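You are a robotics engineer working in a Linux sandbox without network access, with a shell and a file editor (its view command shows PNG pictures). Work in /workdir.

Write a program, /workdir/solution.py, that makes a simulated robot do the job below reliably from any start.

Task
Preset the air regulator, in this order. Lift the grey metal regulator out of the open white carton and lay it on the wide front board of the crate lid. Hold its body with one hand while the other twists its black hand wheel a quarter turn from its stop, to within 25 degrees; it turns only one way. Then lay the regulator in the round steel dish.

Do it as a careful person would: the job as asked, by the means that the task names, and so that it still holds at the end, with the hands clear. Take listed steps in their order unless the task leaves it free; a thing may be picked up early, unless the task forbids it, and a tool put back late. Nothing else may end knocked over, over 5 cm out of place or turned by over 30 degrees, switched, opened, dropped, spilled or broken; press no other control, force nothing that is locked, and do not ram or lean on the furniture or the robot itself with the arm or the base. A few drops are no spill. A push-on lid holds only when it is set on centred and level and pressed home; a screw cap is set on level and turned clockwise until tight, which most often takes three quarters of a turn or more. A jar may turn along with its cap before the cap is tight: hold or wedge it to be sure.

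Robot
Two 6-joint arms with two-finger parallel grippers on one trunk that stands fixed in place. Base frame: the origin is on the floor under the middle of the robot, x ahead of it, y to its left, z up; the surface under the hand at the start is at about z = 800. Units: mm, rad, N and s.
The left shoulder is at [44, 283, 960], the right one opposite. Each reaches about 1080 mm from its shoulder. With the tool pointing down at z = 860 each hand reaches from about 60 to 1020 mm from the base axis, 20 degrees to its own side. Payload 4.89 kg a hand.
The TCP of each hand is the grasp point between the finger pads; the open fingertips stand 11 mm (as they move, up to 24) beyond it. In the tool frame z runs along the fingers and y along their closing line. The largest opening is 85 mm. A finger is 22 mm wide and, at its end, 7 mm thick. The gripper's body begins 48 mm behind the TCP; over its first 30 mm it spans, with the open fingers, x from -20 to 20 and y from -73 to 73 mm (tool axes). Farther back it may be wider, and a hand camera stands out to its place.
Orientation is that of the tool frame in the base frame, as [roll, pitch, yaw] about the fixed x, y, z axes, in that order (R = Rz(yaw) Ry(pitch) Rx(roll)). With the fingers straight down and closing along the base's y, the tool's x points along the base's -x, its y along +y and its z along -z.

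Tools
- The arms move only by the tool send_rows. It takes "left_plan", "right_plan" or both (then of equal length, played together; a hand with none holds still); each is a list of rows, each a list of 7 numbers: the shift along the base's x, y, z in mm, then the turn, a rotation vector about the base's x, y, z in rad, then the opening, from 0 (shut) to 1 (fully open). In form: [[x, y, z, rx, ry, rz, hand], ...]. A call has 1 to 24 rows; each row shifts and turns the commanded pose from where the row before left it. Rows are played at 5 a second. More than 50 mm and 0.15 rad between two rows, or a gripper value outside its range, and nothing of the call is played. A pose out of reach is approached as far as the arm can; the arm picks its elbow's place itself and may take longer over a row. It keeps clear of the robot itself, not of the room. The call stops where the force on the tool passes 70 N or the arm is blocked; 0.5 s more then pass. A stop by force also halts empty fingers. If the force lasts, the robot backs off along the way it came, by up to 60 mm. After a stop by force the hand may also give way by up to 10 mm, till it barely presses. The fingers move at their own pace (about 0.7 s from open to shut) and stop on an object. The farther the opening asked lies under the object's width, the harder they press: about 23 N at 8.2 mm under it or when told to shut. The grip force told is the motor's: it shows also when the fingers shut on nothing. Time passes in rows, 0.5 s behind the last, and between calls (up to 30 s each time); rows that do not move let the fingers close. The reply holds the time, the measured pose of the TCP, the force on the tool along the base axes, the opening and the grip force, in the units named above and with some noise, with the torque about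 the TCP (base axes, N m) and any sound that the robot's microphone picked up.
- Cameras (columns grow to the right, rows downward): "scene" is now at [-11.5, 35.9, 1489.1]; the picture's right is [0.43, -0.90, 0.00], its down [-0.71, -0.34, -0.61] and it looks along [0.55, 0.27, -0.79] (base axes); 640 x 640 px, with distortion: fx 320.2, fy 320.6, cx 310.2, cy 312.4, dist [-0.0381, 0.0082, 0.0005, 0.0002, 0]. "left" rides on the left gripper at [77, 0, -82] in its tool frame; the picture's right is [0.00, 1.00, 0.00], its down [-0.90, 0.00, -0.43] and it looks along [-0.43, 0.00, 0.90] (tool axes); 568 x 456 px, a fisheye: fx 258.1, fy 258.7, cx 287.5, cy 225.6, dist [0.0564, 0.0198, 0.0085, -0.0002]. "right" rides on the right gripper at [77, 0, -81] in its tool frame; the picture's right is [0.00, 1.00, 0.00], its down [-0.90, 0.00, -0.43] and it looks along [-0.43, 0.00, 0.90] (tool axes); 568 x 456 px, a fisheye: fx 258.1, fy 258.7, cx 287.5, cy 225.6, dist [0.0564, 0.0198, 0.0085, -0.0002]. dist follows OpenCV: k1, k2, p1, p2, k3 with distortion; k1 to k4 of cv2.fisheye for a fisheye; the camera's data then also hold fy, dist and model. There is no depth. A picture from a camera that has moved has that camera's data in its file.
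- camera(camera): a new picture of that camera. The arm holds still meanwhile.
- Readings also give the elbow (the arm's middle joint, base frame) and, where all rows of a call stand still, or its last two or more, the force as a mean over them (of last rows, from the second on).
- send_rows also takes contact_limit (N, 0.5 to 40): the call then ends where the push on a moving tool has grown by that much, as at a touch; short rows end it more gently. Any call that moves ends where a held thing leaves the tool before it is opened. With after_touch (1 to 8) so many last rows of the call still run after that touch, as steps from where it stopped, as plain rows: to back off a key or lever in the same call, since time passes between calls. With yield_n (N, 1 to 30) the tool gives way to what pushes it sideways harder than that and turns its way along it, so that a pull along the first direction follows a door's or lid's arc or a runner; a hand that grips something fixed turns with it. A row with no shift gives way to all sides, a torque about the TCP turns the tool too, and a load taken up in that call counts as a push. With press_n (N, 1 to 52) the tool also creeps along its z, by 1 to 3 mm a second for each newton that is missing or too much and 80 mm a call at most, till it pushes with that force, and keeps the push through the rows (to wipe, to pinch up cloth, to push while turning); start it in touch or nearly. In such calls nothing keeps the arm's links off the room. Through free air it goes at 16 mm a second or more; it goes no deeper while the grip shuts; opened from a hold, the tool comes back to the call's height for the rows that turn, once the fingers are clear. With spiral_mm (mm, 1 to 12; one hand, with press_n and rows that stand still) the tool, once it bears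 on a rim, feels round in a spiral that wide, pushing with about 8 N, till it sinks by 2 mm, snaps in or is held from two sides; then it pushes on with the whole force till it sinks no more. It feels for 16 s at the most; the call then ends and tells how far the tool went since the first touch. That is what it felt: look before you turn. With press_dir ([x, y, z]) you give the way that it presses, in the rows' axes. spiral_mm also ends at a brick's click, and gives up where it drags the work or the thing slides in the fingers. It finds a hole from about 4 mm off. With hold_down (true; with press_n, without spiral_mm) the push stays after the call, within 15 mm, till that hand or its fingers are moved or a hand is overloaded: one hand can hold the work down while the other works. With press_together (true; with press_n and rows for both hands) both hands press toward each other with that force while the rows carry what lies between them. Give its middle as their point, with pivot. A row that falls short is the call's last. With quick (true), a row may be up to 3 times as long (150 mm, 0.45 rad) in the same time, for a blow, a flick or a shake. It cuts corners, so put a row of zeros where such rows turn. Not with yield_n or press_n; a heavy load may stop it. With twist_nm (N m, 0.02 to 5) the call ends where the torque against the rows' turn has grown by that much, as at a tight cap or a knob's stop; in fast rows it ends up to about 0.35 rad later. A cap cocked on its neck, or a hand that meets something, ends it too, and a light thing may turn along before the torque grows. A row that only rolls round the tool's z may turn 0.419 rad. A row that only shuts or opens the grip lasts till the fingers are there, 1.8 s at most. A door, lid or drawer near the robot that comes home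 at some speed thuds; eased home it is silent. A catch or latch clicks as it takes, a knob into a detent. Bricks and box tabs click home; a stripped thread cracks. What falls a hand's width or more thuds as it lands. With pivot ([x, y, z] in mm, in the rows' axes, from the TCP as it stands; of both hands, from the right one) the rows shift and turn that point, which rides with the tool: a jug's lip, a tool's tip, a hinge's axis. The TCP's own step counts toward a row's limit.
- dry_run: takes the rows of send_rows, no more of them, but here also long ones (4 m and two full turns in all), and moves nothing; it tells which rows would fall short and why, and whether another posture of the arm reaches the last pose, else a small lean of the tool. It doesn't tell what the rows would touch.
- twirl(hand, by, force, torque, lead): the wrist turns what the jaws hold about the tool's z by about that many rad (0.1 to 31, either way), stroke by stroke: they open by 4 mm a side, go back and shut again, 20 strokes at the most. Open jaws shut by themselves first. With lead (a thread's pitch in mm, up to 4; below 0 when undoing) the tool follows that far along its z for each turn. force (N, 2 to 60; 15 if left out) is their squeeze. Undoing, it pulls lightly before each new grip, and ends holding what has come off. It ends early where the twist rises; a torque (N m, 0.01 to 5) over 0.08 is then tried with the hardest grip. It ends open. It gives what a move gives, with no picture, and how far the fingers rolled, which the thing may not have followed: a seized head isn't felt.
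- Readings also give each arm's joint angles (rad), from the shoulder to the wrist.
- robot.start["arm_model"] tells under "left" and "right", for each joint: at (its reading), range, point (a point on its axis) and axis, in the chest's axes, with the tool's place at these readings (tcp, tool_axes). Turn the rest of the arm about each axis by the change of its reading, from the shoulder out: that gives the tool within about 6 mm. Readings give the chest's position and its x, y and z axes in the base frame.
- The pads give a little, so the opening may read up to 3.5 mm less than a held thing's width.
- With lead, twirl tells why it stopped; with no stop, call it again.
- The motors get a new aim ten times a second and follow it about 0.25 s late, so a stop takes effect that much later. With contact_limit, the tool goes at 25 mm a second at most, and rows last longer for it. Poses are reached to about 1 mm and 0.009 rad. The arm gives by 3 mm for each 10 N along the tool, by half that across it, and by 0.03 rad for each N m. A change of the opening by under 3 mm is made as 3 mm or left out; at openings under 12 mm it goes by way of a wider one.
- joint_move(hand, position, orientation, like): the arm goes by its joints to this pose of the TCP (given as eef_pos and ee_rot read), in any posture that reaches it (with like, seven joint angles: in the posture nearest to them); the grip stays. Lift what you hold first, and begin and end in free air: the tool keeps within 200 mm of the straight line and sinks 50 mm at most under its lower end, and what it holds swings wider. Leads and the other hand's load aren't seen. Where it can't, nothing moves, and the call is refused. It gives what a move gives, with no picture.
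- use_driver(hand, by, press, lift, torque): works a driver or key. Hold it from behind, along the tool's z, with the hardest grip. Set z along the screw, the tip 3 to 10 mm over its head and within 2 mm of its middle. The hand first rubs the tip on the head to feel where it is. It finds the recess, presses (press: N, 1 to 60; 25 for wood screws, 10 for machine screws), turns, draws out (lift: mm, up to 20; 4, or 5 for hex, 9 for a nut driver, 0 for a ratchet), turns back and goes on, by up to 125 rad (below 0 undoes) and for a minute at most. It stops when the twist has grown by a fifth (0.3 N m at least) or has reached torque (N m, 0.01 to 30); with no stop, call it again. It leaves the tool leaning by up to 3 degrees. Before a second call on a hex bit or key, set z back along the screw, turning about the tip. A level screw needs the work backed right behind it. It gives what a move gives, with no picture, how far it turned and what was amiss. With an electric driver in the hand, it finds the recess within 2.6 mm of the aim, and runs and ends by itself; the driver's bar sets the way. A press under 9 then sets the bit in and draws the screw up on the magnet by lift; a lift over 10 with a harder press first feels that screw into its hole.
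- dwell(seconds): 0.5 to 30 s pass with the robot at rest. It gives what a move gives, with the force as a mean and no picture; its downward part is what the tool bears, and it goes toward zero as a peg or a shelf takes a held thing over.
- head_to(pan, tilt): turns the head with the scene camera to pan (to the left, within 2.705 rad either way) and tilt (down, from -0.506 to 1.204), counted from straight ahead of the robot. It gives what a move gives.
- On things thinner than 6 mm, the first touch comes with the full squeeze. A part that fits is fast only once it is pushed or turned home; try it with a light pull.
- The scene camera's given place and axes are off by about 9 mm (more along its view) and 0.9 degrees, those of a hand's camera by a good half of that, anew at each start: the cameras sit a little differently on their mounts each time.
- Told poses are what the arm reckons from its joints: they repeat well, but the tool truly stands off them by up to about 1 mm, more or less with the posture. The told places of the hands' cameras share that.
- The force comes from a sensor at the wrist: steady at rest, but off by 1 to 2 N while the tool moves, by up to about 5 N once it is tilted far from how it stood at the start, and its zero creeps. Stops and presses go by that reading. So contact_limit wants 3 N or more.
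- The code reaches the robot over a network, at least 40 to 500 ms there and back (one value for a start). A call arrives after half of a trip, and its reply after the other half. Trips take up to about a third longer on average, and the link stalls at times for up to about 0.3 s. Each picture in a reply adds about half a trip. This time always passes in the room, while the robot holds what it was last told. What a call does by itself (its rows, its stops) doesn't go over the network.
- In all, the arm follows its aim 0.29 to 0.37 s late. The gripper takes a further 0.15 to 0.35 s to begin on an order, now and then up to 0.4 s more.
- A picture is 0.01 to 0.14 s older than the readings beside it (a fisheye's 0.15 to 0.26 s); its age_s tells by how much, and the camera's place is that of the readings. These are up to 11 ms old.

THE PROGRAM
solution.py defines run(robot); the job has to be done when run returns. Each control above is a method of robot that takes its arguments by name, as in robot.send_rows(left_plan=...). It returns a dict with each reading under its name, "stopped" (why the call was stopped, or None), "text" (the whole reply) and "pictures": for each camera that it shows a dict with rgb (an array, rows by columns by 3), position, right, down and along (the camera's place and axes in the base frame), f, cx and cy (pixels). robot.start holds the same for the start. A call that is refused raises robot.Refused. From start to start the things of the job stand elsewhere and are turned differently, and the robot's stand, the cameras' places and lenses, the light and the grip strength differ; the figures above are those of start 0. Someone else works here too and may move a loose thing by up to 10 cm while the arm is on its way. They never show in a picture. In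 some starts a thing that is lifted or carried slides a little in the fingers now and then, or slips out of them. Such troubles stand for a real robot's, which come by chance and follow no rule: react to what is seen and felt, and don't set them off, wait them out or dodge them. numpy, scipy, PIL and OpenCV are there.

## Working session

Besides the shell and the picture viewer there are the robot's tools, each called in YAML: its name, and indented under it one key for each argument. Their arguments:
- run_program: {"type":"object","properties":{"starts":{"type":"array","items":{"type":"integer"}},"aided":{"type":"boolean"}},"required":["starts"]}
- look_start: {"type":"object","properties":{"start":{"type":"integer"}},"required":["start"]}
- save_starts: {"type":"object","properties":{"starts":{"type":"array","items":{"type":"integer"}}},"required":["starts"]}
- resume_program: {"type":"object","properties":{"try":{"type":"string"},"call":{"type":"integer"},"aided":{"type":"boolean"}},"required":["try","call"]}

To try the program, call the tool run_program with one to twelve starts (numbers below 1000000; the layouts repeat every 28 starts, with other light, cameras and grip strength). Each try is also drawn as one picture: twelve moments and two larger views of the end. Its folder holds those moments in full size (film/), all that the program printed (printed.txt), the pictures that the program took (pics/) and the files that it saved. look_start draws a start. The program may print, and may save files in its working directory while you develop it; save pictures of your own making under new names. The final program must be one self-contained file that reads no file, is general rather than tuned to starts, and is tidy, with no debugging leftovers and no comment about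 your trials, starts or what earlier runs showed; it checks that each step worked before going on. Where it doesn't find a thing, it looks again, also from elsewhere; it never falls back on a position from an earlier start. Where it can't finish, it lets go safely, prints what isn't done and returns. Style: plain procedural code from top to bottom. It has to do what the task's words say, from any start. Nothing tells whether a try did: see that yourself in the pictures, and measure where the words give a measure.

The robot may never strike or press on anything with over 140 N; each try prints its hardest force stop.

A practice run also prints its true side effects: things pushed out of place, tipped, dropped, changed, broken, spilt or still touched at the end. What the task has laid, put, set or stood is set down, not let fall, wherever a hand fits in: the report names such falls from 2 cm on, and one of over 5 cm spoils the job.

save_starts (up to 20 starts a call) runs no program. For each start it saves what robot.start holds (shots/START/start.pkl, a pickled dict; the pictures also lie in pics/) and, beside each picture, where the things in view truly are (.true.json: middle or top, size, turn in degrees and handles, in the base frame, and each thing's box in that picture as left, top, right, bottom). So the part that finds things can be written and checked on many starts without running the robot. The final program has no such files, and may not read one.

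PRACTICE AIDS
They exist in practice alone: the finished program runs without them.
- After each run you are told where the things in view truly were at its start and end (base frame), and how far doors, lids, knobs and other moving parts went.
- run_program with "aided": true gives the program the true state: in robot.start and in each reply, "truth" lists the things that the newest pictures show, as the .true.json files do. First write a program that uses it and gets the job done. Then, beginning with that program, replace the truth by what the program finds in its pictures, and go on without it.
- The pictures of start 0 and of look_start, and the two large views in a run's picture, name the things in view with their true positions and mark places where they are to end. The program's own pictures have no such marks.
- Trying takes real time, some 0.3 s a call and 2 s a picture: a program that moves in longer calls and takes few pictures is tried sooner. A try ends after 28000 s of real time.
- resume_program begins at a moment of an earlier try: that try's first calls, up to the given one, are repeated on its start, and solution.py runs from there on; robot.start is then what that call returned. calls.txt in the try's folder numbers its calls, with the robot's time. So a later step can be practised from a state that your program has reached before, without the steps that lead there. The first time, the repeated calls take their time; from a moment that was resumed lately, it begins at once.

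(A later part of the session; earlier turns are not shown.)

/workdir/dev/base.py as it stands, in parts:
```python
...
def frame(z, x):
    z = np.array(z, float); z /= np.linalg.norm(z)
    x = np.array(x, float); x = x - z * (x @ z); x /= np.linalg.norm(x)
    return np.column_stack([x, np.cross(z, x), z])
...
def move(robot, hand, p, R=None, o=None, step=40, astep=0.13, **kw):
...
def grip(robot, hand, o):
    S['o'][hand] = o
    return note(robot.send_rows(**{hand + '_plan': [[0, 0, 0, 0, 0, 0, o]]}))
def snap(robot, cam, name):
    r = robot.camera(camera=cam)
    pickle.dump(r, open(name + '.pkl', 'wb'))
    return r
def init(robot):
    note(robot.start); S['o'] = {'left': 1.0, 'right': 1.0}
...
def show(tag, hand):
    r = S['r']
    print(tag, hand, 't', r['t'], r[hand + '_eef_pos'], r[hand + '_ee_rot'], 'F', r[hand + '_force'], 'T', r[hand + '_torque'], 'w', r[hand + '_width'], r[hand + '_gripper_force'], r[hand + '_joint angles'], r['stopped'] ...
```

run_program:
  starts: [0]
  aided: true

```text
start 0: the program ran to its end; ended at 13 s after 14 calls; force stops 0; side effects: none; picture: runs/002_start0/film.png
truly, at the start (base frame, mm): air regulator middle [851.0, 141.0, 828.0], turned -88.0 degrees; front lid board top [415.0, -30.0, 817.0], turned -90.0 degrees; regulator hand wheel middle [854.0, 46.0, 828.0], turned to -0.0 degrees (shut 0.0, open 2160.0); parts dish top [459.0, -208.0, 831.0], turned -25.0 degrees; 14 mm O-ring middle [664.0, -230.0, 802.0], turned -90.0 degrees; o-ring bag middle [644.0, -215.0, 804.0]; 14 mm O-ring middle [677.0, -223.0, 803.0], turned -90.0 degrees; 14 mm O-ring middle [664.0, -215.0, 802.0], turned -90.0 degrees; small o-ring bag middle [670.0, -215.0, 802.0]; steel hex nipple middle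 [732.0, -219.0, 810.0], turned 88.0 degrees; 45 mm O-ring middle [624.0, -204.0, 808.0], turned -90.0 degrees; 53 mm O-ring middle [616.0, -217.0, 804.0], turned -90.0 degrees; 9 x 16 x 3.5 mm stem seal middle [622.0, -209.0, 803.0], turned -90.0 degrees; flat flange gasket middle [616.0, -215.0, 801.0], turned -90.0 degrees; grey wiper ring middle [635.0, 202.0, 805.0], turned -90.0 degrees; push-in elbow middle [739.0, -167.0, 812.0], turned 177.0 degrees
truly, at the end (base frame, mm): air regulator middle [851.0, 141.0, 828.0], turned -88.0 degrees; front lid board top [415.0, -30.0, 817.0], turned -90.0 degrees; regulator hand wheel middle [854.0, 46.0, 828.0], turned to -0.0 degrees (shut 0.0, open 2160.0); parts dish top [459.0, -208.0, 831.0], turned -25.0 degrees; steel parts dish middle [459.0, -208.0, 838.0], turned -25.0 degrees; regulator carton middle [844.0, 119.0, 837.0], turned -88.0 degrees; regulator adjusting screw middle [853.0, 66.0, 828.0], slid to -0.0 (shut 0.0, open 8.0); carton lid middle [940.0, 121.0, 903.0], turned to 150.0 degrees (shut 0.0, open 150.0); rubber spring cap middle [738.0, 34.0, 826.0], turned -148.0 degrees; thread tape middle [723.0, 88.0, 809.0], turned -90.0 degrees; check valve middle [738.0, 34.0, 811.0], turned -148.0 degrees; big parts bag middle [682.0, 73.0, 811.0]; rubber valve poppet middle [711.0, 23.0, 805.0], turned -90.0 degrees; chevron seal set middle [678.0, 32.0, 822.0], turned 135.0 degrees; chevron seal set middle [668.0, 108.0, 814.0], turned -90.0 degrees; dark red port plug middle [668.0, 108.0, 806.0], turned -90.0 degrees
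truly, parts that move: regulator hand wheel turns from 0 (shut) to 2160 (open) degrees: -0 at the start, -0 to -0 on the way, -0 at the end; carton lid turns from 0 (shut) to 150 (open) degrees: 150 at the start, 150 to 150 on the way, 150 at the end; regulator adjusting screw slides from 0 (shut) to 8 (open) mm: -0 at the start, -0 to -0 on the way, -0 at the end
gles', 'left_elbow', 'right_eef_pos', 'right_ee_rot', 'right_force', 'right_torque', 'right_width', 'right_gripper_force', 'right_joint angles', 'right_elbow', 'chest position', 'chest axes', 'head pan, tilt', 'truth', 'pictures', 'arm_model']
a left t 3.4 [850.5, 111.0, 1048.6] [-3.14, 0.0, 1.567] F [0.1, -0.3, 0.4] T [-0.01, 0.03, 0.01] w 85.2 0.2 [0.215, 1.016, 0.0, 0.278, 1.292, 1.571, -1.36] None
t: 3.4
left_eef_pos: [850.5, 111.0, 1048.6]
left_ee_rot: [-3.14, 0.0, 1.567]
left_force: [0.1, -0.3, 0.4]
left_torque: [-0.01, 0.03, 0.01]
left_width: 85.2
left_gripper_force: 0.2
left_joint angles: [0.215, 1.016, 0.0, 0.278, 1.292, 1.571, -1.36]
left_elbow: [412.1, 336.2, 1184.0]
right_eef_pos: [664.4, -281.4, 1049.7]
right_ee_rot: [3.141, 0.002, -3.142]
right_force: [0.4, 0.0, 0.5]
right_torque: [0.01, 0.07, 0.0]
right_width: 85.2
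right_gripper_force: 0.0
right_joint angles: [0.007, 0.288, 0.0, 1.477, 1.766, 1.571, 0.007]
right_elbow: [180.0, -411.9, 1368.3]
left joints allow a turn about the tool's z of: [1.571, -4.363]
chest position: [-0.1, -0.1, 960.1]
chest axes: [[1.0, -0.0001, 0.0], [0.0001, 1.0, 0.0001], [0.0, -0.0001, 1.0]]
head pan, tilt: [0.45, 0.911]
dict_keys(['stopped', 'text', 't', 'left_eef_pos', 'left_ee_rot', 'left_force', 'left_torque', 'left_width', 'left_gripper_force', 'left_joint angles', 'left_elbow', 'right_eef_pos', 'right_ee_rot', 'right_force', 'right_torque', 'right_width', 'right_gripper_force', 'right_joint angles', 'right_elbow', "left joints allow a turn about the tool's z of", 'chest position', 'chest axes', 'head pan, tilt', 'truth', 'pictures']) dict_keys([])
dict_keys(['stopped', 'text', 'taken', 'truth', 'pictures']) taken
b left t 4.9 [851.1, 61.1, 957.9] [-3.14, 0.0, 1.569] F [0.0, -0.4, 0.2] T [0.06, -0.01, -0.01] w 85.2 0.0 [0.271, 1.045, 0.0, 0.456, 1.499, 1.571, -1.302] None
c left t 6.2 [851.0, 130.8, 957.6] [-3.14, 0.002, 1.569] F [-0.2, -0.4, 0.2] T [0.07, -0.07, 0.02] w 85.2 0.1 [0.19, 0.927, 0.0, 0.682, 1.607, 1.567, -1.382] None
d left t 7.5 [801.2, 91.3, 958.0] [-3.14, 0.0, 1.569] F [-0.2, -0.1, -0.1] T [-0.02, -0.03, 0.01] w 85.2 0.1 [0.251, 0.82, 0.0, 0.876, 1.696, 1.571, -1.321] None
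e right t 9.3 [519.8, -208.2, 980.8] [-3.141, 0.004, 3.141] F [0.6, 0.1, 0.3] T [-0.01, 0.09, 0.0] w 85.2 0.0 [0.164, 0.072, 0.0, 1.923, 1.997, 1.571, 0.164] None
f right t 11.0 [398.2, -208.5, 901.6] [3.14, 0.002, 3.141] F [0.2, 0.4, 0.6] T [-0.06, 0.05, 0.0] w 85.2 0.0 [0.216, -0.082, 0.0, 2.313, 2.234, 1.571, 0.216] None
```

```bash
cd /workdir; ls runs/002_start0 runs/002_start0/pics; cat runs/002_start0/calls.txt | cut -c1-150 | head -20; cat > dev/mont.py <<'E'
import sys,pickle,numpy as np,cv2
from PIL import Image
def load(f):
    if f.endswith('.pkl'):
        r=pickle.load(open(f,'rb')); return list(r['pictures'].values())[0]['rgb']
    return np.array(Image.open(f).convert('RGB'))
if __name__=='__main__':
    out=sys.argv[1]; cols=int(sys.argv[2]); sc=float(sys.argv[3]); ims=[load(f) for f in sys.argv[4:]]
    ims=[cv2.resize(i,None,fx=sc,fy=sc,interpolation=cv2.INTER_CUBIC if sc>1 else cv2.INTER_AREA) for i in ims]
    h=max(i.shape[0] for i in ims); w=max(i.shape[1] for i in ims)
    rows=(len(ims)+cols-1)//cols
    M=np.zeros((rows*h,cols*w,3),np.uint8)
    for k,i in enumerate(ims): M[k//cols*h:k//cols*h+i.shape[0],k%cols*w:k%cols*w+i.shape[1]]=i
    Image.fromarray(M).save(out)
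E
cd runs/002_start0; python3 ../../dev/mont.py ../../view/a.png 2 1.2 a.pkl b.pkl c.pkl d.pkl e.pkl f.pkl
```

```text
runs/002_start0:
a.pkl
b.pkl
c.pkl
calls.txt
d.pkl
e.pkl
f.pkl
film
film.png
g.pkl
pics
printed.txt
solution.py

runs/002_start0/pics:
000_left.json
000_left.png
000_right.json
000_right.png
000_scene.json
000_scene.png
002_left.json
002_left.png
004_left.json
004_left.png
007_left.json
007_left.png
009_left.json
009_left.png
011_right.json
011_right.png
013_right.json
013_right.png
016_scene.json
016_scene.png
1 3.4 s send_rows
2 3.4 s camera
3 4.9 s send_rows
4 5.0 s camera
5 6.2 s send_rows
6 6.3 s camera
7 7.5 s send_rows
8 7.6 s camera
9 9.3 s send_rows
10 9.4 s camera
11 11.0 s send_rows
12 11.1 s camera
13 12.5 s head_to
14 12.6 s camera
```

View /workdir/view/a.png

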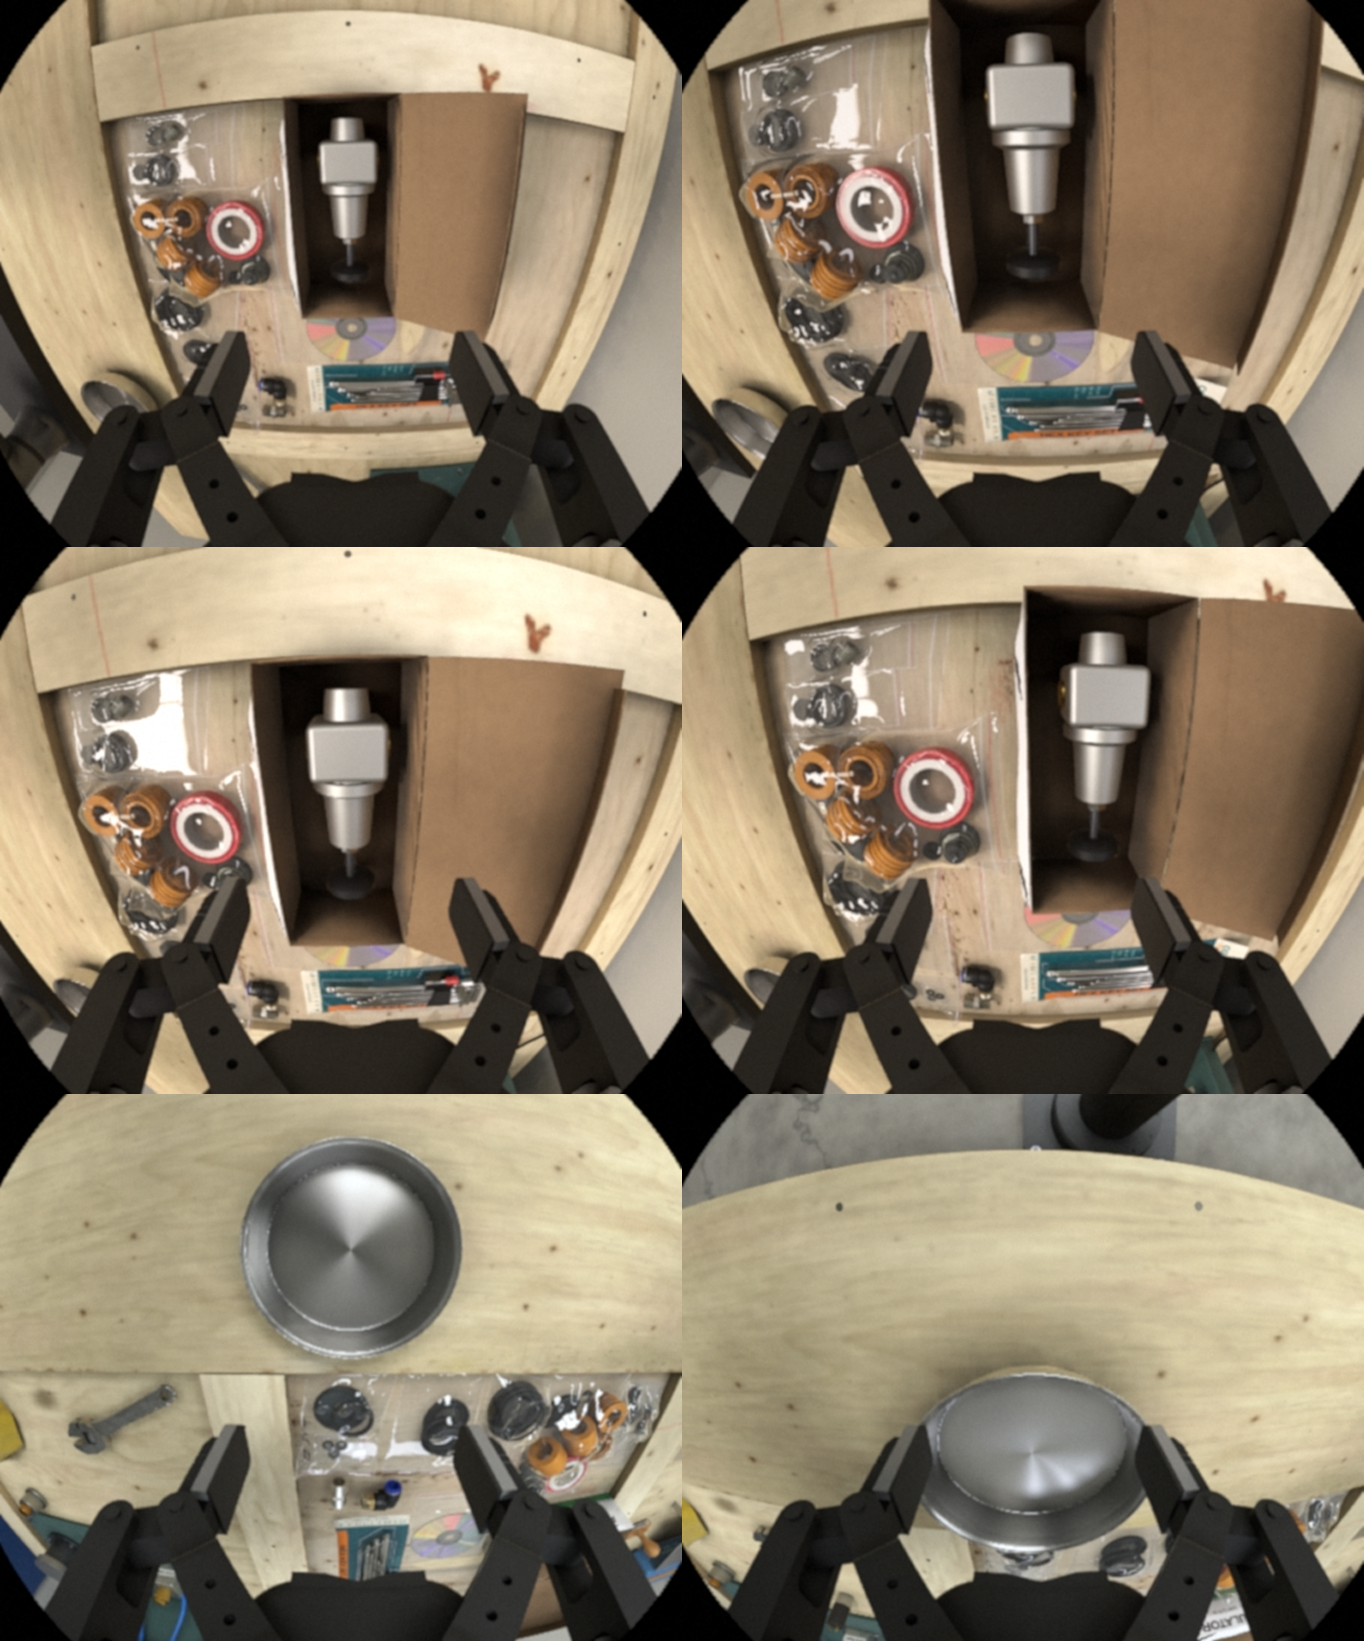

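```bash
cd /workdir; cat > dev/geo.py <<'E'
import numpy as np, cv2, pickle
from PIL import Image
def project(pic, P):
    P=np.asarray(P,float)
    d=P-np.asarray(pic['position'])
    x=d@np.asarray(pic['right']); y=d@np.asarray(pic['down']); z=d@np.asarray(pic['along'])
    k=pic['dist']
    if pic['model']=='fisheye':
        r=np.hypot(x,y)+1e-9; th=np.arctan2(r,z); t2=th*th
        s=th*(1+t2*(k[0]+t2*(k[1]+t2*(k[2]+t2*k[3]))))/r
        u,v=x*s,y*s
    else:
        z=np.maximum(z,1e-6); a,b=x/z,y/z; r2=a*a+b*b
        s=1+r2*(k[0]+r2*(k[1]+r2*k[4]))
        u=a*s+2*k[2]*a*b+k[3]*(r2+2*a*a); v=b*s+k[2]*(r2+2*b*b)+2*k[3]*a*b
    return np.stack([pic['f']*u+pic['cx'],pic['fy']*v+pic['cy']],-1)
def ray(pic,uv):
    uv=np.asarray(uv,float).reshape(-1,1,2)
    K=np.array([[pic['f'],0,pic['cx']],[0,pic['fy'],pic['cy']],[0,0,1]])
    if pic['model']=='fisheye': n=cv2.fisheye.undistortPoints(uv,K,np.array(pic['dist'],float))
    else: n=cv2.undistortPoints(uv,K,np.array(pic['dist'],float))
    n=n.reshape(-1,2)
    d=n[:,:1]*np.asarray(pic['right'])+n[:,1:]*np.asarray(pic['down'])+np.asarray(pic['along'])
    return d/np.linalg.norm(d,axis=1,keepdims=True)
def onplane(pic,uv,z):
    d=ray(pic,uv); p=np.asarray(pic['position'])
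    return p+d*((z-p[2])/d[:,2:])
def tri(pics,uvs):
    A=np.zeros((3,3));b=np.zeros(3)
    for p,uv in zip(pics,uvs):
        d=ray(p,uv)[0]; M=np.eye(3)-np.outer(d,d); A+=M; b+=M@np.asarray(p['position'])
    return np.linalg.solve(A,b)
def plane_view(pic,o,ex,ey,xr,yr,res):
    xs=np.arange(xr[0],xr[1],res); ys=np.arange(yr[0],yr[1],res)
    P=np.asarray(o,float)+xs[None,:,None]*np.asarray(ex,float)+ys[:,None,None]*np.asarray(ey,float)
    uv=project(pic,P).astype(np.float32)
    return cv2.remap(pic['rgb'],uv[...,0],uv[...,1],cv2.INTER_CUBIC)
def grid(im,xr,yr,res,step=10):
    im=im.copy()
    for x in range(int(np.ceil(xr[0]/step))*step,int(xr[1]),step):
        c=int(round((x-xr[0])/res)); cv2.line(im,(c,0),(c,8),(0,255,0),1)
        for y in range(int(np.ceil(yr[0]/step))*step,int(yr[1]),step):
            cv2.circle(im,(c,int(round((y-yr[0])/res))),1,(0,255,0),-1)
        if x%(2*step)==0: cv2.putText(im,str(x),(c-10,20),0,0.35,(255,255,0),1)
    for y in range(int(np.ceil(yr[0]/step))*step,int(yr[1]),step):
        if y%(2*step)==0: cv2.putText(im,str(y),(0,int((y-yr[0])/res)+4),0,0.35,(255,255,0),1)
    return im
def lp(f):
    r=pickle.load(open(f,'rb')); return list(r['pictures'].values())[0]
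def gam(im,g=0.6): return (255*(im/255.)**g).astype(np.uint8)
E
cat > dev/t.py <<'E'
from geo import *
D='../runs/002_start0/'
a=np.radians(-88); ex=np.array([np.cos(a),np.sin(a),0]); ey=np.array([np.sin(a),-np.cos(a),0])
out=[]
for f,z in [('b',828),('c',828),('b',854),('c',854),('b',872),('d',872)]:
    p=lp(D+f+'.pkl')
    xr=(-90,130);yr=(-60,60)
    out.append(grid(gam(plane_view(p,[851,141,z],ex,ey,xr,yr,0.3)),xr,yr,0.3))
Image.fromarray(np.vstack([np.hstack(out[i:i+2]) for i in (0,2,4)])).save('../view/a.png')
E
cd dev; python3 t.py
```

```text
(no output)
```

View /workdir/view/a.png

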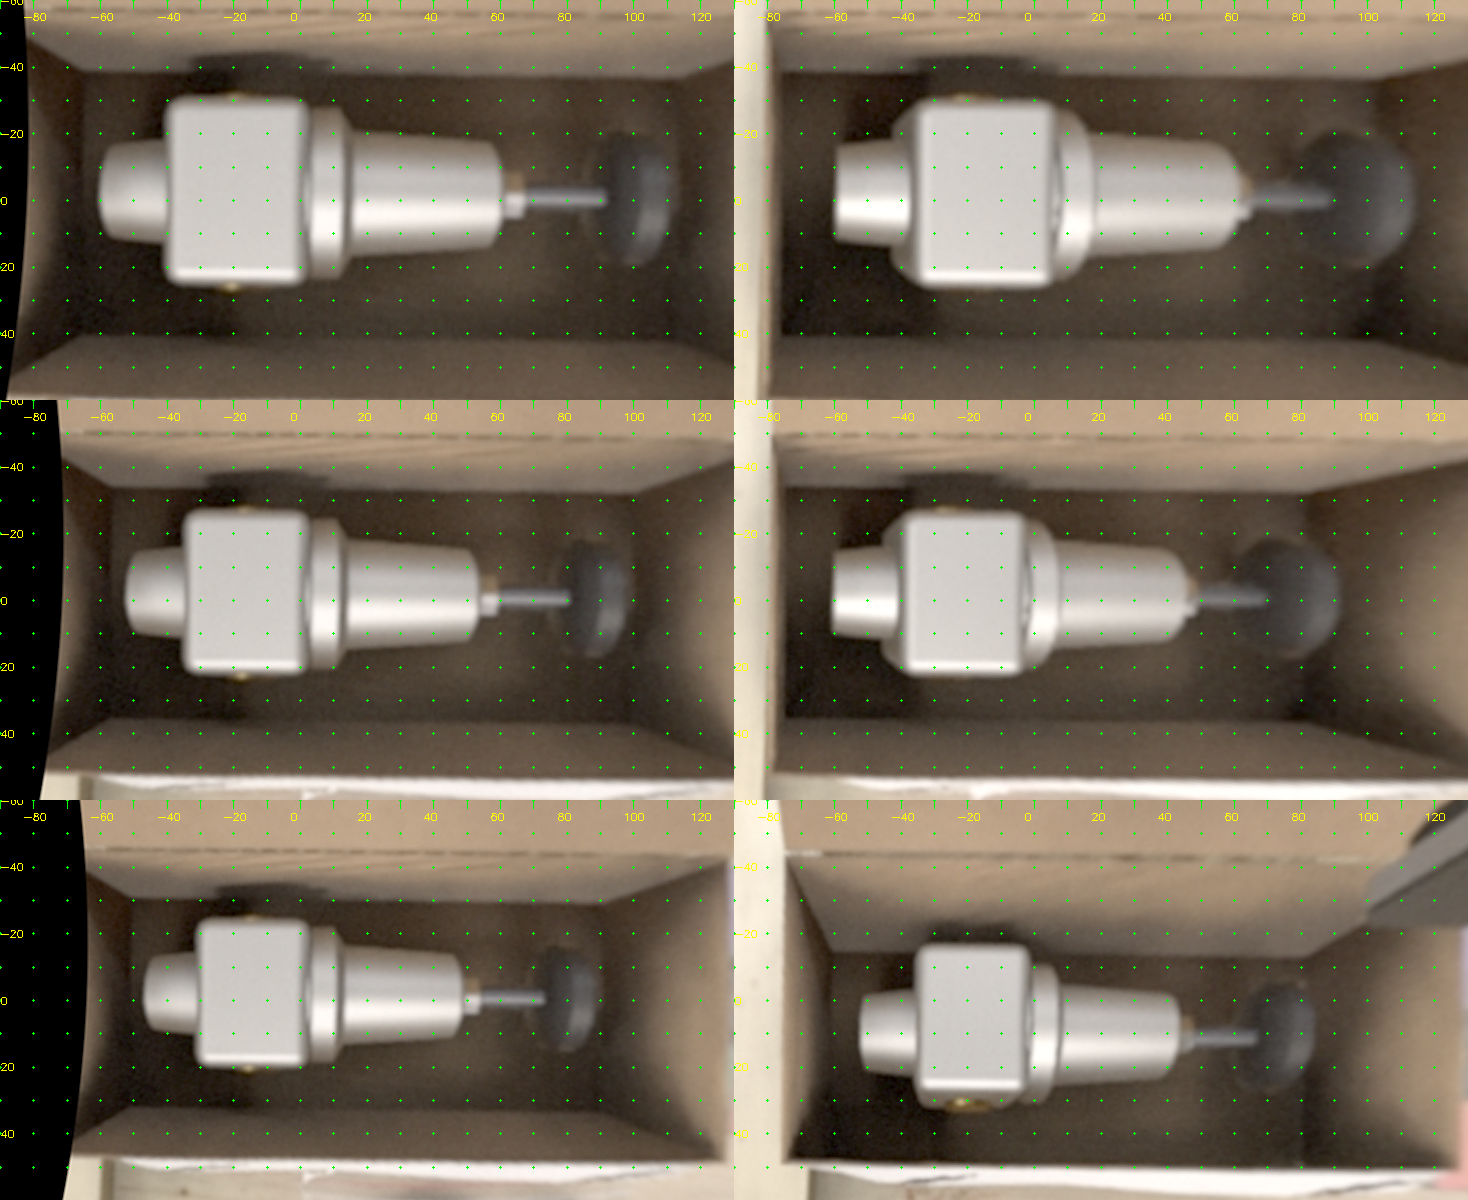

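```bash
cd /workdir; cat > dev/e2.py <<'E'
def run(robot):
    init(robot)
    move(robot, 'left', [600, 200, 1050], frame([0, 0, -1], [0, 1, 0])); show('a', 'left')
    R = frame([0, 1, 0], [0, 0, 1])
    move(robot, 'right', [600, -100, 1050], frame([0, 0, -1], [0, 1, 0])); show('b', 'right')
    move(robot, 'right', [600, -50, 1020], R); show('b', 'right')
    move(robot, 'right', [600, 100, 1020], R); show('b', 'right')
    for w in (85, 64, 50, 38, 0):
        grip(robot, 'left', w / 85); robot.dwell(seconds=0.5); show('w', 'left')
        snap(robot, 'right', 'w%d' % w)
    grip(robot, 'left', 0.6)
    move(robot, 'right', [600, 60, 1030], R)
    move(robot, 'left', [600, 200, 1050], frame([0, 0, -1], [-1, 0, 0])); show('a', 'left')
    snap(robot, 'right', 'side')
    snap(robot, 'scene', 'sc')
E
cat dev/base.py dev/e2.py > solution.py
cat > dev/t.py <<'E'
from geo import *
D='../runs/002_start0/'
out=[]
for f,z in [('e',819),('f',819),('e',858),('f',858)]:
    p=lp(D+f+'.pkl')
    xr=(-100,100);yr=(-100,100)
    out.append(grid(plane_view(p,[459,-208,z],[0,1,0],[1,0,0],xr,yr,0.4),xr,yr,0.4))
Image.fromarray(np.vstack([np.hstack(out[i:i+2]) for i in (0,2)])).save('../view/a.png')
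E
cd dev; python3 t.py
```

```text
(no output)
```

run_program:
  starts: [0]
  aided: true

```text
start 0: the program ran to its end; ended at 31 s after 24 calls; force stops 0; side effects: none; picture: runs/003_start0/film.png
truly, at the start (base frame, mm): air regulator middle [851.0, 141.0, 828.0], turned -88.0 degrees; front lid board top [415.0, -30.0, 817.0], turned -90.0 degrees; regulator hand wheel middle [854.0, 46.0, 828.0], turned to -0.0 degrees (shut 0.0, open 2160.0); parts dish top [459.0, -208.0, 831.0], turned -25.0 degrees; 14 mm O-ring middle [664.0, -230.0, 802.0], turned -90.0 degrees; o-ring bag middle [644.0, -215.0, 804.0]; 14 mm O-ring middle [677.0, -223.0, 803.0], turned -90.0 degrees; 14 mm O-ring middle [664.0, -215.0, 802.0], turned -90.0 degrees; small o-ring bag middle [670.0, -215.0, 802.0]; steel hex nipple middle [732.0, -219.0, 810.0], turned 88.0 degrees; 45 mm O-ring middle [624.0, -204.0, 808.0], turned -90.0 degrees; 53 mm O-ring middle [616.0, -217.0, 804.0], turned -90.0 degrees; 9 x 16 x 3.5 mm stem seal middle [622.0, -209.0, 803.0], turned -90.0 degrees; flat flange gasket middle [616.0, -215.0, 801.0], turned -90.0 degrees; grey wiper ring middle [635.0, 202.0, 805.0], turned -90.0 degrees; push-in elbow middle [739.0, -167.0, 812.0], turned 177.0 degrees
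truly, at the end (base frame, mm): air regulator middle [851.0, 141.0, 828.0], turned -88.0 degrees; front lid board top [415.0, -30.0, 817.0], turned -90.0 degrees; regulator hand wheel middle [854.0, 46.0, 828.0], turned to -0.0 degrees (shut 0.0, open 2160.0); parts dish top [459.0, -208.0, 831.0], turned -25.0 degrees; 64 mm O-ring middle [621.0, -23.0, 817.0], turned -90.0 degrees; 43 x 59 x 6.5 mm piston seal middle [615.0, -24.0, 812.0], turned -90.0 degrees; 42 x 65 x 7 mm piston seal middle [623.0, -25.0, 805.0], turned -90.0 degrees; piston seal bag middle [645.0, -32.0, 807.0]; 46 mm O-ring middle [649.0, -101.0, 815.0], turned -91.0 degrees; grey rubber diaphragm middle [617.0, -24.0, 801.0], turned -90.0 degrees; 28 x 50 x 7 mm rod seal middle [646.0, -107.0, 810.0], turned -90.0 degrees; chevron seal set middle [678.0, 32.0, 822.0], turned 135.0 degrees; 28 x 50 x 5 mm rod seal middle [628.0, -103.0, 804.0], turned -90.0 degrees; oval rubber gasket cap middle [623.0, 37.0, 805.0], turned -56.0 degrees; grey rubber washer middle [634.0, -105.0, 801.0], turned -90.0 degrees; rod seal bag middle [646.0, -113.0, 805.0]
truly, parts that move: regulator hand wheel turns from 0 (shut) to 2160 (open) degrees: -0 at the start, -0 to -0 on the way, -0 at the end
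a left t 3.4 [600.0, 200.7, 1049.9] [-3.14, -0.001, 1.569] F [-0.2, -0.4, 0.2] T [0.03, -0.02, 0.02] w 85.2 0.2 [0.155, 0.201, 0.0, 1.587, 1.785, 1.573, -1.419] None
b right t 6.7 [599.6, -100.3, 1049.6] [-3.14, 0.002, 1.573] F [0.6, -0.4, 0.2] T [0.06, 0.08, 0.0] w 85.2 0.1 [0.319, 0.305, 0.0, 1.452, 1.758, 1.573, 1.89] None
b right t 10.5 [599.7, -50.6, 1020.1] [-3.065, -1.546, 1.491] F [1.6, -1.1, -0.5] T [0.17, 0.1, 0.27] w 85.2 0.1 [-0.012, 0.431, 0.0, 1.972, 2.098, 0.026, 1.269] None
b right t 11.6 [599.3, -47.5, 1020.6] [-3.079, -1.546, 1.51] F [1.3, -0.5, 0.1] T [0.08, 0.12, 0.22] w 85.2 0.1 [-0.007, 0.435, 0.0, 1.967, 2.108, 0.026, 1.278] None
w left t 12.5 [599.9, 200.7, 1049.8] [-3.138, -0.001, 1.569] F [-0.3, -0.2, 0.4] T [0.01, -0.03, 0.02] w 85.2 0.0 [0.155, 0.202, 0.0, 1.587, 1.784, 1.573, -1.417] None
w left t 15.3 [599.9, 200.7, 1049.8] [-3.138, -0.001, 1.569] F [-0.3, -0.3, 0.6] T [0.03, -0.02, 0.02] w 64.4 0.1 [0.155, 0.202, 0.0, 1.587, 1.784, 1.573, -1.417] None
w left t 18.0 [599.9, 200.7, 1049.8] [-3.138, -0.001, 1.569] F [-0.4, -0.2, 0.7] T [0.02, -0.04, 0.01] w 50.3 0.0 [0.155, 0.202, 0.0, 1.587, 1.784, 1.573, -1.417] None
w left t 20.6 [599.9, 200.7, 1049.8] [-3.138, -0.001, 1.569] F [-0.4, -0.2, 0.7] T [0.02, -0.04, 0.01] w 38.4 0.1 [0.155, 0.202, 0.0, 1.587, 1.784, 1.573, -1.417] None
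w left t 23.3 [599.9, 200.7, 1049.8] [-3.138, -0.001, 1.569] F [-0.2, -0.3, 0.8] T [0.03, -0.03, 0.02] w 0.0 17.4 [0.155, 0.202, 0.0, 1.587, 1.784, 1.573, -1.417] None
a left t 30.7 [599.8, 199.5, 1049.8] [3.136, -0.001, 3.14] F [-0.3, -0.5, 0.2] T [0.04, -0.04, 0.0] w 51.7 0.0 [0.157, 0.202, 0.0, 1.585, 1.785, 1.576, 0.155] None
```

View /workdir/view/a.png

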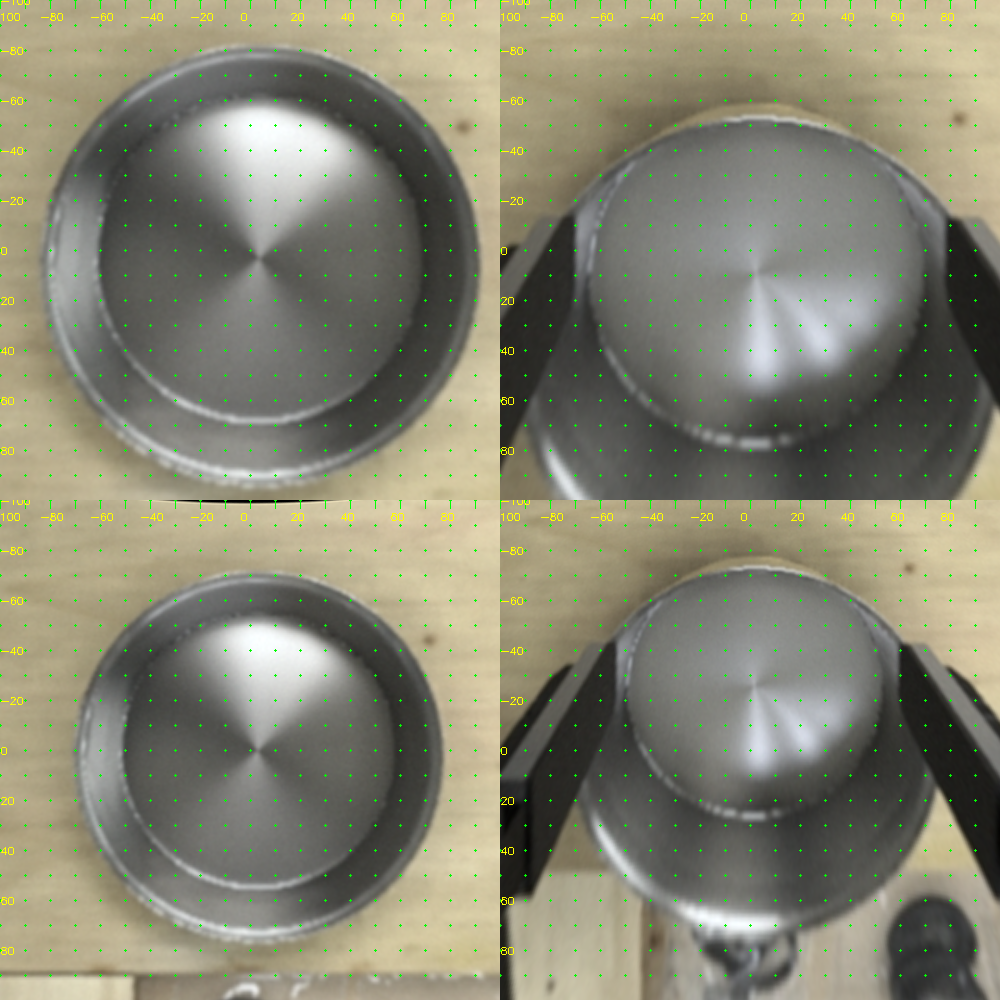

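```bash
cd /workdir/dev; cat > t.py <<'E'
from geo import *
D='../runs/003_start0/'
out=[]
for f in ['w85','w64','w50','w38','w0','side']:
    p=lp(D+f+'.pkl')
    xr=(-100,100);yr=(-170,40)
    out.append(grid(gam(plane_view(p,[600,200 if f=='side' else 190,1050],[1,0,0],[0,0,-1],xr,yr,0.45)),xr,yr,0.45))
Image.fromarray(np.vstack([np.hstack(out[i:i+3]) for i in (0,3)])).save('../view/a.png')
E
python3 t.py
```

```text
(no output)
```

View /workdir/view/a.png

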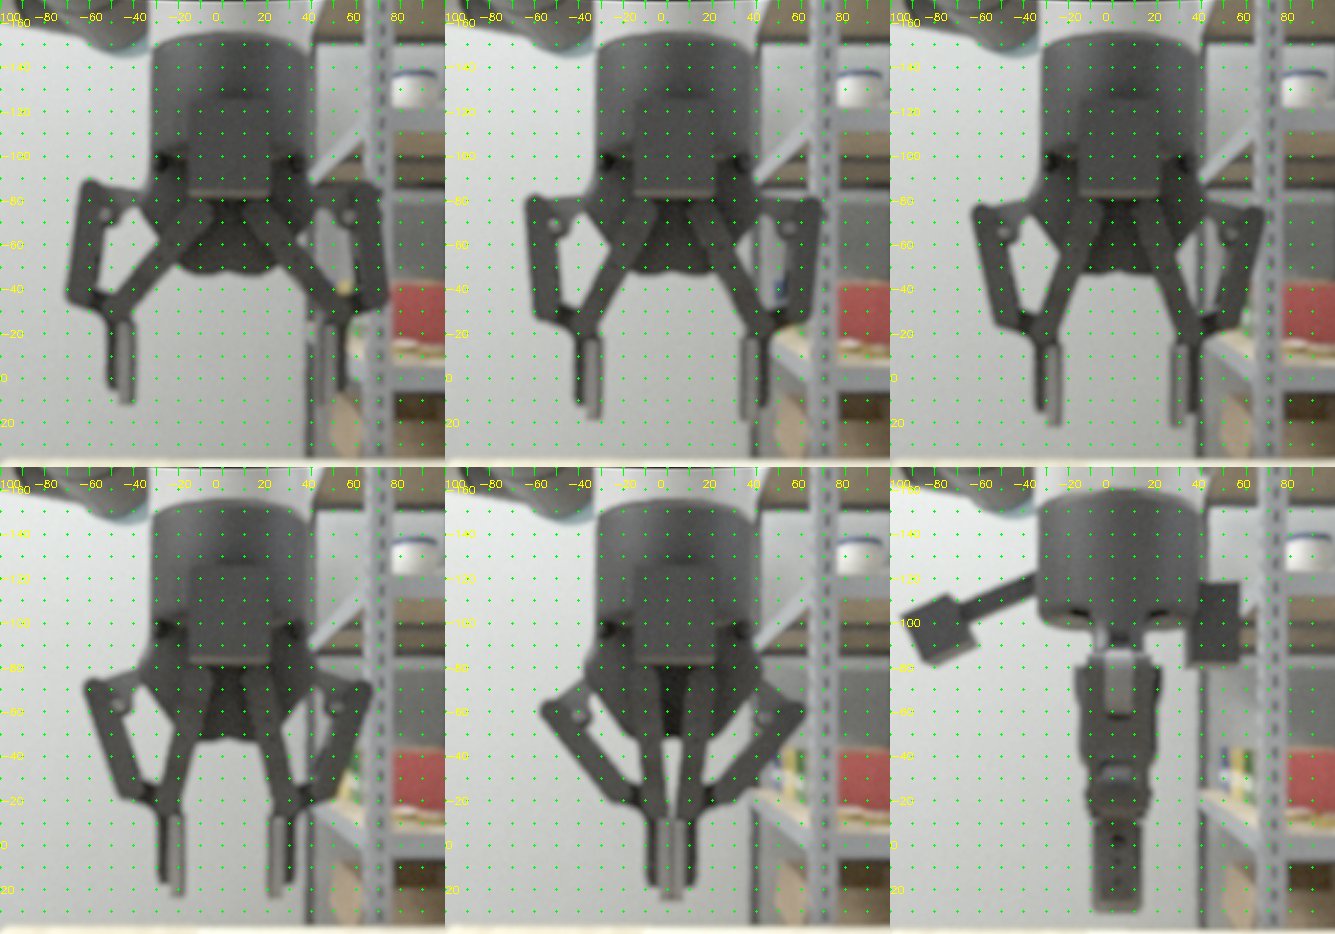

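```bash
cd /workdir; cat > dev/e3.py <<'E'
def run(robot):
    init(robot)
    k = 0
    def view(target, yaw, tilt, lean, dist, hand='left'):
        nonlocal k
        R = Rot.from_euler('z', yaw, degrees=True).as_matrix() @ frame([0, 0, -1], [0, 1, 0]) @ Rot.from_euler('yx', [tilt, lean], degrees=True).as_matrix()
        p = np.array(target) - R @ np.array([30, 0, dist])
        r = move(robot, hand, p, R); show('v%d' % k, hand)
        robot.dwell(seconds=0.5)
        snap(robot, hand, 'v%d' % k); k += 1
    T = [845, 125, 830]
    view(T, 0, 0, 0, 150)
    view(T, 0, 0, 0, 90)
    view(T, 0, 20, 0, 130)
    view(T, 0, -20, 0, 130)
    view(T, 0, 0, -25, 140)
    view(T, 45, 0, 0, 130)
    view(T, 90, 0, 0, 130)
    view(T, 90, -20, 0, 150)
    view(T, 135, 0, 0, 130)
    view(T, 180, 0, 0, 130)
    view(T, 180, -20, 0, 110)
    B = [430, 150, 817]
    view(B, 90, 0, 0, 150)
    for w in (62, 50):
        grip(robot, 'left', w / 85); robot.dwell(seconds=0.5); snap(robot, 'left', 'w%d' % w)
E
cat dev/base.py dev/e3.py > solution.py
```

```text
(no output)
```

run_program:
  starts: [0]

```text
start 0: the program ran to its end; ended at 44 s after 42 calls; force stops 0; side effects: none; picture: runs/004_start0/film.png
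truly, at the start (base frame, mm): air regulator middle [851.0, 141.0, 828.0], turned -88.0 degrees; front lid board top [415.0, -30.0, 817.0], turned -90.0 degrees; regulator hand wheel middle [854.0, 46.0, 828.0], turned to -0.0 degrees (shut 0.0, open 2160.0); parts dish top [459.0, -208.0, 831.0], turned -25.0 degrees; 14 mm O-ring middle [664.0, -230.0, 802.0], turned -90.0 degrees; o-ring bag middle [644.0, -215.0, 804.0]; 14 mm O-ring middle [677.0, -223.0, 803.0], turned -90.0 degrees; 14 mm O-ring middle [664.0, -215.0, 802.0], turned -90.0 degrees; small o-ring bag middle [670.0, -215.0, 802.0]; steel hex nipple middle [732.0, -219.0, 810.0], turned 88.0 degrees; 45 mm O-ring middle [624.0, -204.0, 808.0], turned -90.0 degrees; 53 mm O-ring middle [616.0, -217.0, 804.0], turned -90.0 degrees; 9 x 16 x 3.5 mm stem seal middle [622.0, -209.0, 803.0], turned -90.0 degrees; flat flange gasket middle [616.0, -215.0, 801.0], turned -90.0 degrees; grey wiper ring middle [635.0, 202.0, 805.0], turned -90.0 degrees; push-in elbow middle [739.0, -167.0, 812.0], turned 177.0 degrees
truly, at the end (base frame, mm): air regulator middle [851.0, 141.0, 828.0], turned -88.0 degrees; front lid board top [415.0, -30.0, 817.0], turned -90.0 degrees; regulator hand wheel middle [854.0, 46.0, 828.0], turned to -0.0 degrees (shut 0.0, open 2160.0); parts dish top [459.0, -208.0, 831.0], turned -25.0 degrees; 8 x 20 x 6 mm valve seat middle [605.0, 162.0, 804.0], turned -90.0 degrees; chevron seal set middle [622.0, 108.0, 814.0], turned -90.0 degrees; thermal switch middle [605.0, 77.0, 804.0], turned -88.0 degrees; rubber valve cup middle [635.0, 162.0, 806.0], turned -90.0 degrees; grey wiper ring middle [635.0, 202.0, 805.0], turned -90.0 degrees; small cup bag middle [646.0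, 163.0, 804.0]; chevron seal set middle [648.0, 69.0, 821.0], turned 122.0 degrees; 14 mm O-ring middle [664.0, -230.0, 802.0], turned -90.0 degrees; o-ring bag middle [644.0, -215.0, 804.0]; 14 mm O-ring middle [677.0, -223.0, 803.0], turned -90.0 degrees; oval rubber gasket cap middle [623.0, 37.0, 805.0], turned -56.0 degrees; 14 mm O-ring middle [664.0, -215.0, 802.0], turned -90.0 degrees
truly, parts that move: regulator hand wheel turns from 0 (shut) to 2160 (open) degrees: -0 at the start, -0 to -0 on the way, -0 at the end; carton lid turns from 0 (shut) to 150 (open) degrees: 150 at the start, 150 to 150 on the way, 150 at the end; regulator adjusting screw slides from 0 (shut) to 8 (open) mm: -0 at the start, -0 to -0 on the way, -0 at the end
v0 left t 3.5 [845.5, 95.2, 980.9] [-3.14, -0.003, 1.569] F [-0.5, -0.1, 0.1] T [-0.03, -0.05, 0.01] w 85.2 0.2 [0.236, 0.962, 0.0, 0.559, 1.517, 1.574, -1.339] None
v1 left t 5.8 [845.1, 94.9, 920.4] [3.139, 0.005, 1.569] F [-0.3, -0.1, 0.3] T [-0.03, -0.05, 0.01] w 85.2 0.0 [0.234, 0.96, 0.0, 0.717, 1.682, 1.567, -1.339] None
v2 left t 8.5 [844.8, 58.3, 938.3] [3.136, -0.302, 1.571] F [-0.7, -0.3, 0.3] T [0.01, -0.08, -0.01] w 85.2 0.0 [0.356, 1.257, 0.0, 0.086, 1.239, 1.855, -1.201] None
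v3 left t 11.6 [844.0, 141.2, 963.0] [-3.14, 0.347, 1.573] F [-0.4, -0.4, -0.2] T [0.06, -0.08, 0.01] w 85.2 0.0 [0.079, 0.819, 0.0, 0.911, 1.758, 1.225, -1.485] None
v4 left t 14.6 [786.5, 95.1, 956.5] [2.707, 0.002, 1.569] F [0.7, 0.5, 0.0] T [-0.03, 0.11, -0.02] w 85.2 0.1 [0.288, 0.62, 0.0, 1.401, 2.44, 1.688, -1.309] None
v5 left t 17.9 [866.0, 103.4, 960.7] [-3.142, -0.003, 2.362] F [-0.7, -0.4, -0.1] T [0.03, -0.09, 0.0] w 85.2 0.1 [0.22, 1.031, 0.0, 0.475, 1.504, 1.573, -0.562] None
v6 left t 21.1 [875.3, 124.9, 959.0] [-3.142, -0.004, 3.135] F [-0.8, -1.0, 0.2] T [0.13, -0.14, 0.0] w 85.2 0.1 [0.192, 1.038, 0.0, 0.464, 1.501, 1.571, 0.185] None
v7 left t 23.6 [821.9, 125.5, 981.6] [-3.14, 0.349, -3.14] F [0.5, 0.2, 0.0] T [-0.04, 0.07, 0.01] w 85.2 0.0 [0.227, 0.66, 0.0, 1.223, 2.224, 1.648, 0.215] None
v8 left t 26.9 [865.2, 146.2, 960.1] [3.14, 0.0, -2.358] F [-0.7, -0.3, 0.1] T [0.02, -0.08, 0.01] w 85.2 0.1 [0.169, 0.96, 0.0, 0.616, 1.574, 1.571, 0.955] None
v9 left t 30.3 [845.5, 155.0, 959.7] [3.14, 0.0, -1.573] F [0.0, -0.5, 0.5] T [0.06, 0.0, 0.01] w 85.2 0.1 [0.162, 0.88, 0.0, 0.764, 1.642, 1.571, 1.733] None
v10 left t 32.8 [844.2, 116.0, 943.5] [-3.136, 0.351, -1.571] F [0.2, -0.5, 0.7] T [0.02, 0.07, 0.03] w 85.2 0.0 [0.305, 1.066, 0.0, 0.463, 1.424, 1.906, 1.894] None
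v11 left t 37.3 [459.9, 149.4, 967.3] [-3.14, 0.002, -3.14] F [-0.2, -0.7, 0.0] T [0.1, 0.0, 0.01] w 85.2 0.0 [0.312, 0.031, 0.0, 2.005, 2.039, 1.571, 0.314] None
```

```bash
cd /workdir/dev; cat > ba.py <<'E'
from geo import *
import json,sys
from scipy.optimize import least_squares
from scipy.spatial.transform import Rotation as Rot
def corrected(p,x):
    M=np.column_stack([p['right'],p['down'],p['along']])
    M2=M@Rot.from_rotvec(x[3:6]).as_matrix()
    q=dict(p); q['position']=np.asarray(p['position'])+M@x[:3]; q['right'],q['down'],q['along']=M2.T
    return q
def calib(pics,zs=(815,)):
    sift=cv2.SIFT_create(3000,contrastThreshold=0.01)
    feats=[]
    for p in pics:
        xs=(450,1150);ys=(-200,450);res=0.7
        im=plane_view(p,[0,0,810],[1,0,0],[0,1,0],xs,ys,res)
        g=cv2.cvtColor(im,cv2.COLOR_RGB2GRAY)
        kp,de=sift.detectAndCompute(g,None)
        P=np.array([[xs[0]+k.pt[0]*res,ys[0]+k.pt[1]*res,810] for k in kp])
        uv=project(p,P)
        ok=(uv[:,1]<270)&(uv[:,1]>8)&(np.hypot(uv[:,0]-287,uv[:,1]-226)<260)
        feats.append((P[ok],uv[ok],de[ok]))
    pairs=[]
    bf=cv2.BFMatcher()
    for i in range(len(pics)):
        for j in range(i):
            m=[a for a,b in bf.knnMatch(feats[i][2],feats[j][2],k=2) if a.distance<0.7*b.distance and np.linalg.norm(feats[i][0][a.queryIdx]-feats[j][0][a.trainIdx])<35]
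            if len(m)>8: pairs.append((i,j,feats[i][1][[a.queryIdx for a in m]],feats[j][1][[a.trainIdx for a in m]]))
    print('matches',sum(len(p[2]) for p in pairs))
    def res(x):
        Q=[corrected(p,x) for p in pics]; out=[]
        for i,j,a,b in pairs:
            da,db=ray(Q[i],a),ray(Q[j],b); n=np.cross(da,db); n/=np.linalg.norm(n,axis=1,keepdims=True)
            out.append(n@(Q[i]['position']-Q[j]['position']))
        return np.concatenate(out)
    s=least_squares(res,np.zeros(6),loss='cauchy',f_scale=0.5,x_scale=[1,1,1,.005,.005,.005])
    print(s.x[:3],np.degrees(s.x[3:]),np.median(abs(res(np.zeros(6)))),np.median(abs(s.fun)))
    return s.x
if __name__=='__main__':
    D='../runs/004_start0/'
    pics=[lp(D+'v%d.pkl'%i) for i in range(11)]
    x=calib(pics); np.save('cal0.npy',x)
    calib(pics[::2]); calib(pics[1::2])
E
python3 ba.py
```

```text
matches 1638
[-2.40473585 -2.94990409 -4.35695268] [-0.18383713  0.20451846 -0.0818863 ] 1.5399013266911294 0.4872352333858543
matches 406
[-1.42511023 -7.87903497 16.19926922] [-0.33159213 -0.42870422  1.74245756] 2.293204085458042 0.5155795321967981
matches 184
[-3.0713709  -4.19627455 -4.87361107] [-0.39870045  0.49613099 -0.57845624] 1.78890222680384 0.35768395086584986
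```

```bash
cd /workdir/dev; cat >> geo.py <<'E'
def zoom(pic,target,half=100,n=500,up=(0,0,1)):
    """pinhole view centred on target, half-width in mm at its distance"""
    a=np.asarray(target,float)-np.asarray(pic['position']); a/=np.linalg.norm(a)
    ex=np.asarray(pic['right'])-a*(a@np.asarray(pic['right'])); ex/=np.linalg.norm(ex); ey=np.cross(a,ex)
    return plane_view(pic,target,ex,ey,(-half,half),(-half,half),2*half/n)[:n,:n]
E
cat > t.py <<'E'
from geo import *
D='../runs/004_start0/'
out=[gam(zoom(lp(D+'v%d.pkl'%i),[852,120,828],105,460)) for i in (1,4,5,6,9,10)]
Image.fromarray(np.vstack([np.hstack(out[i:i+3]) for i in (0,3)])).save('../view/a.png')
E
python3 t.py
```

```text
(no output)
```

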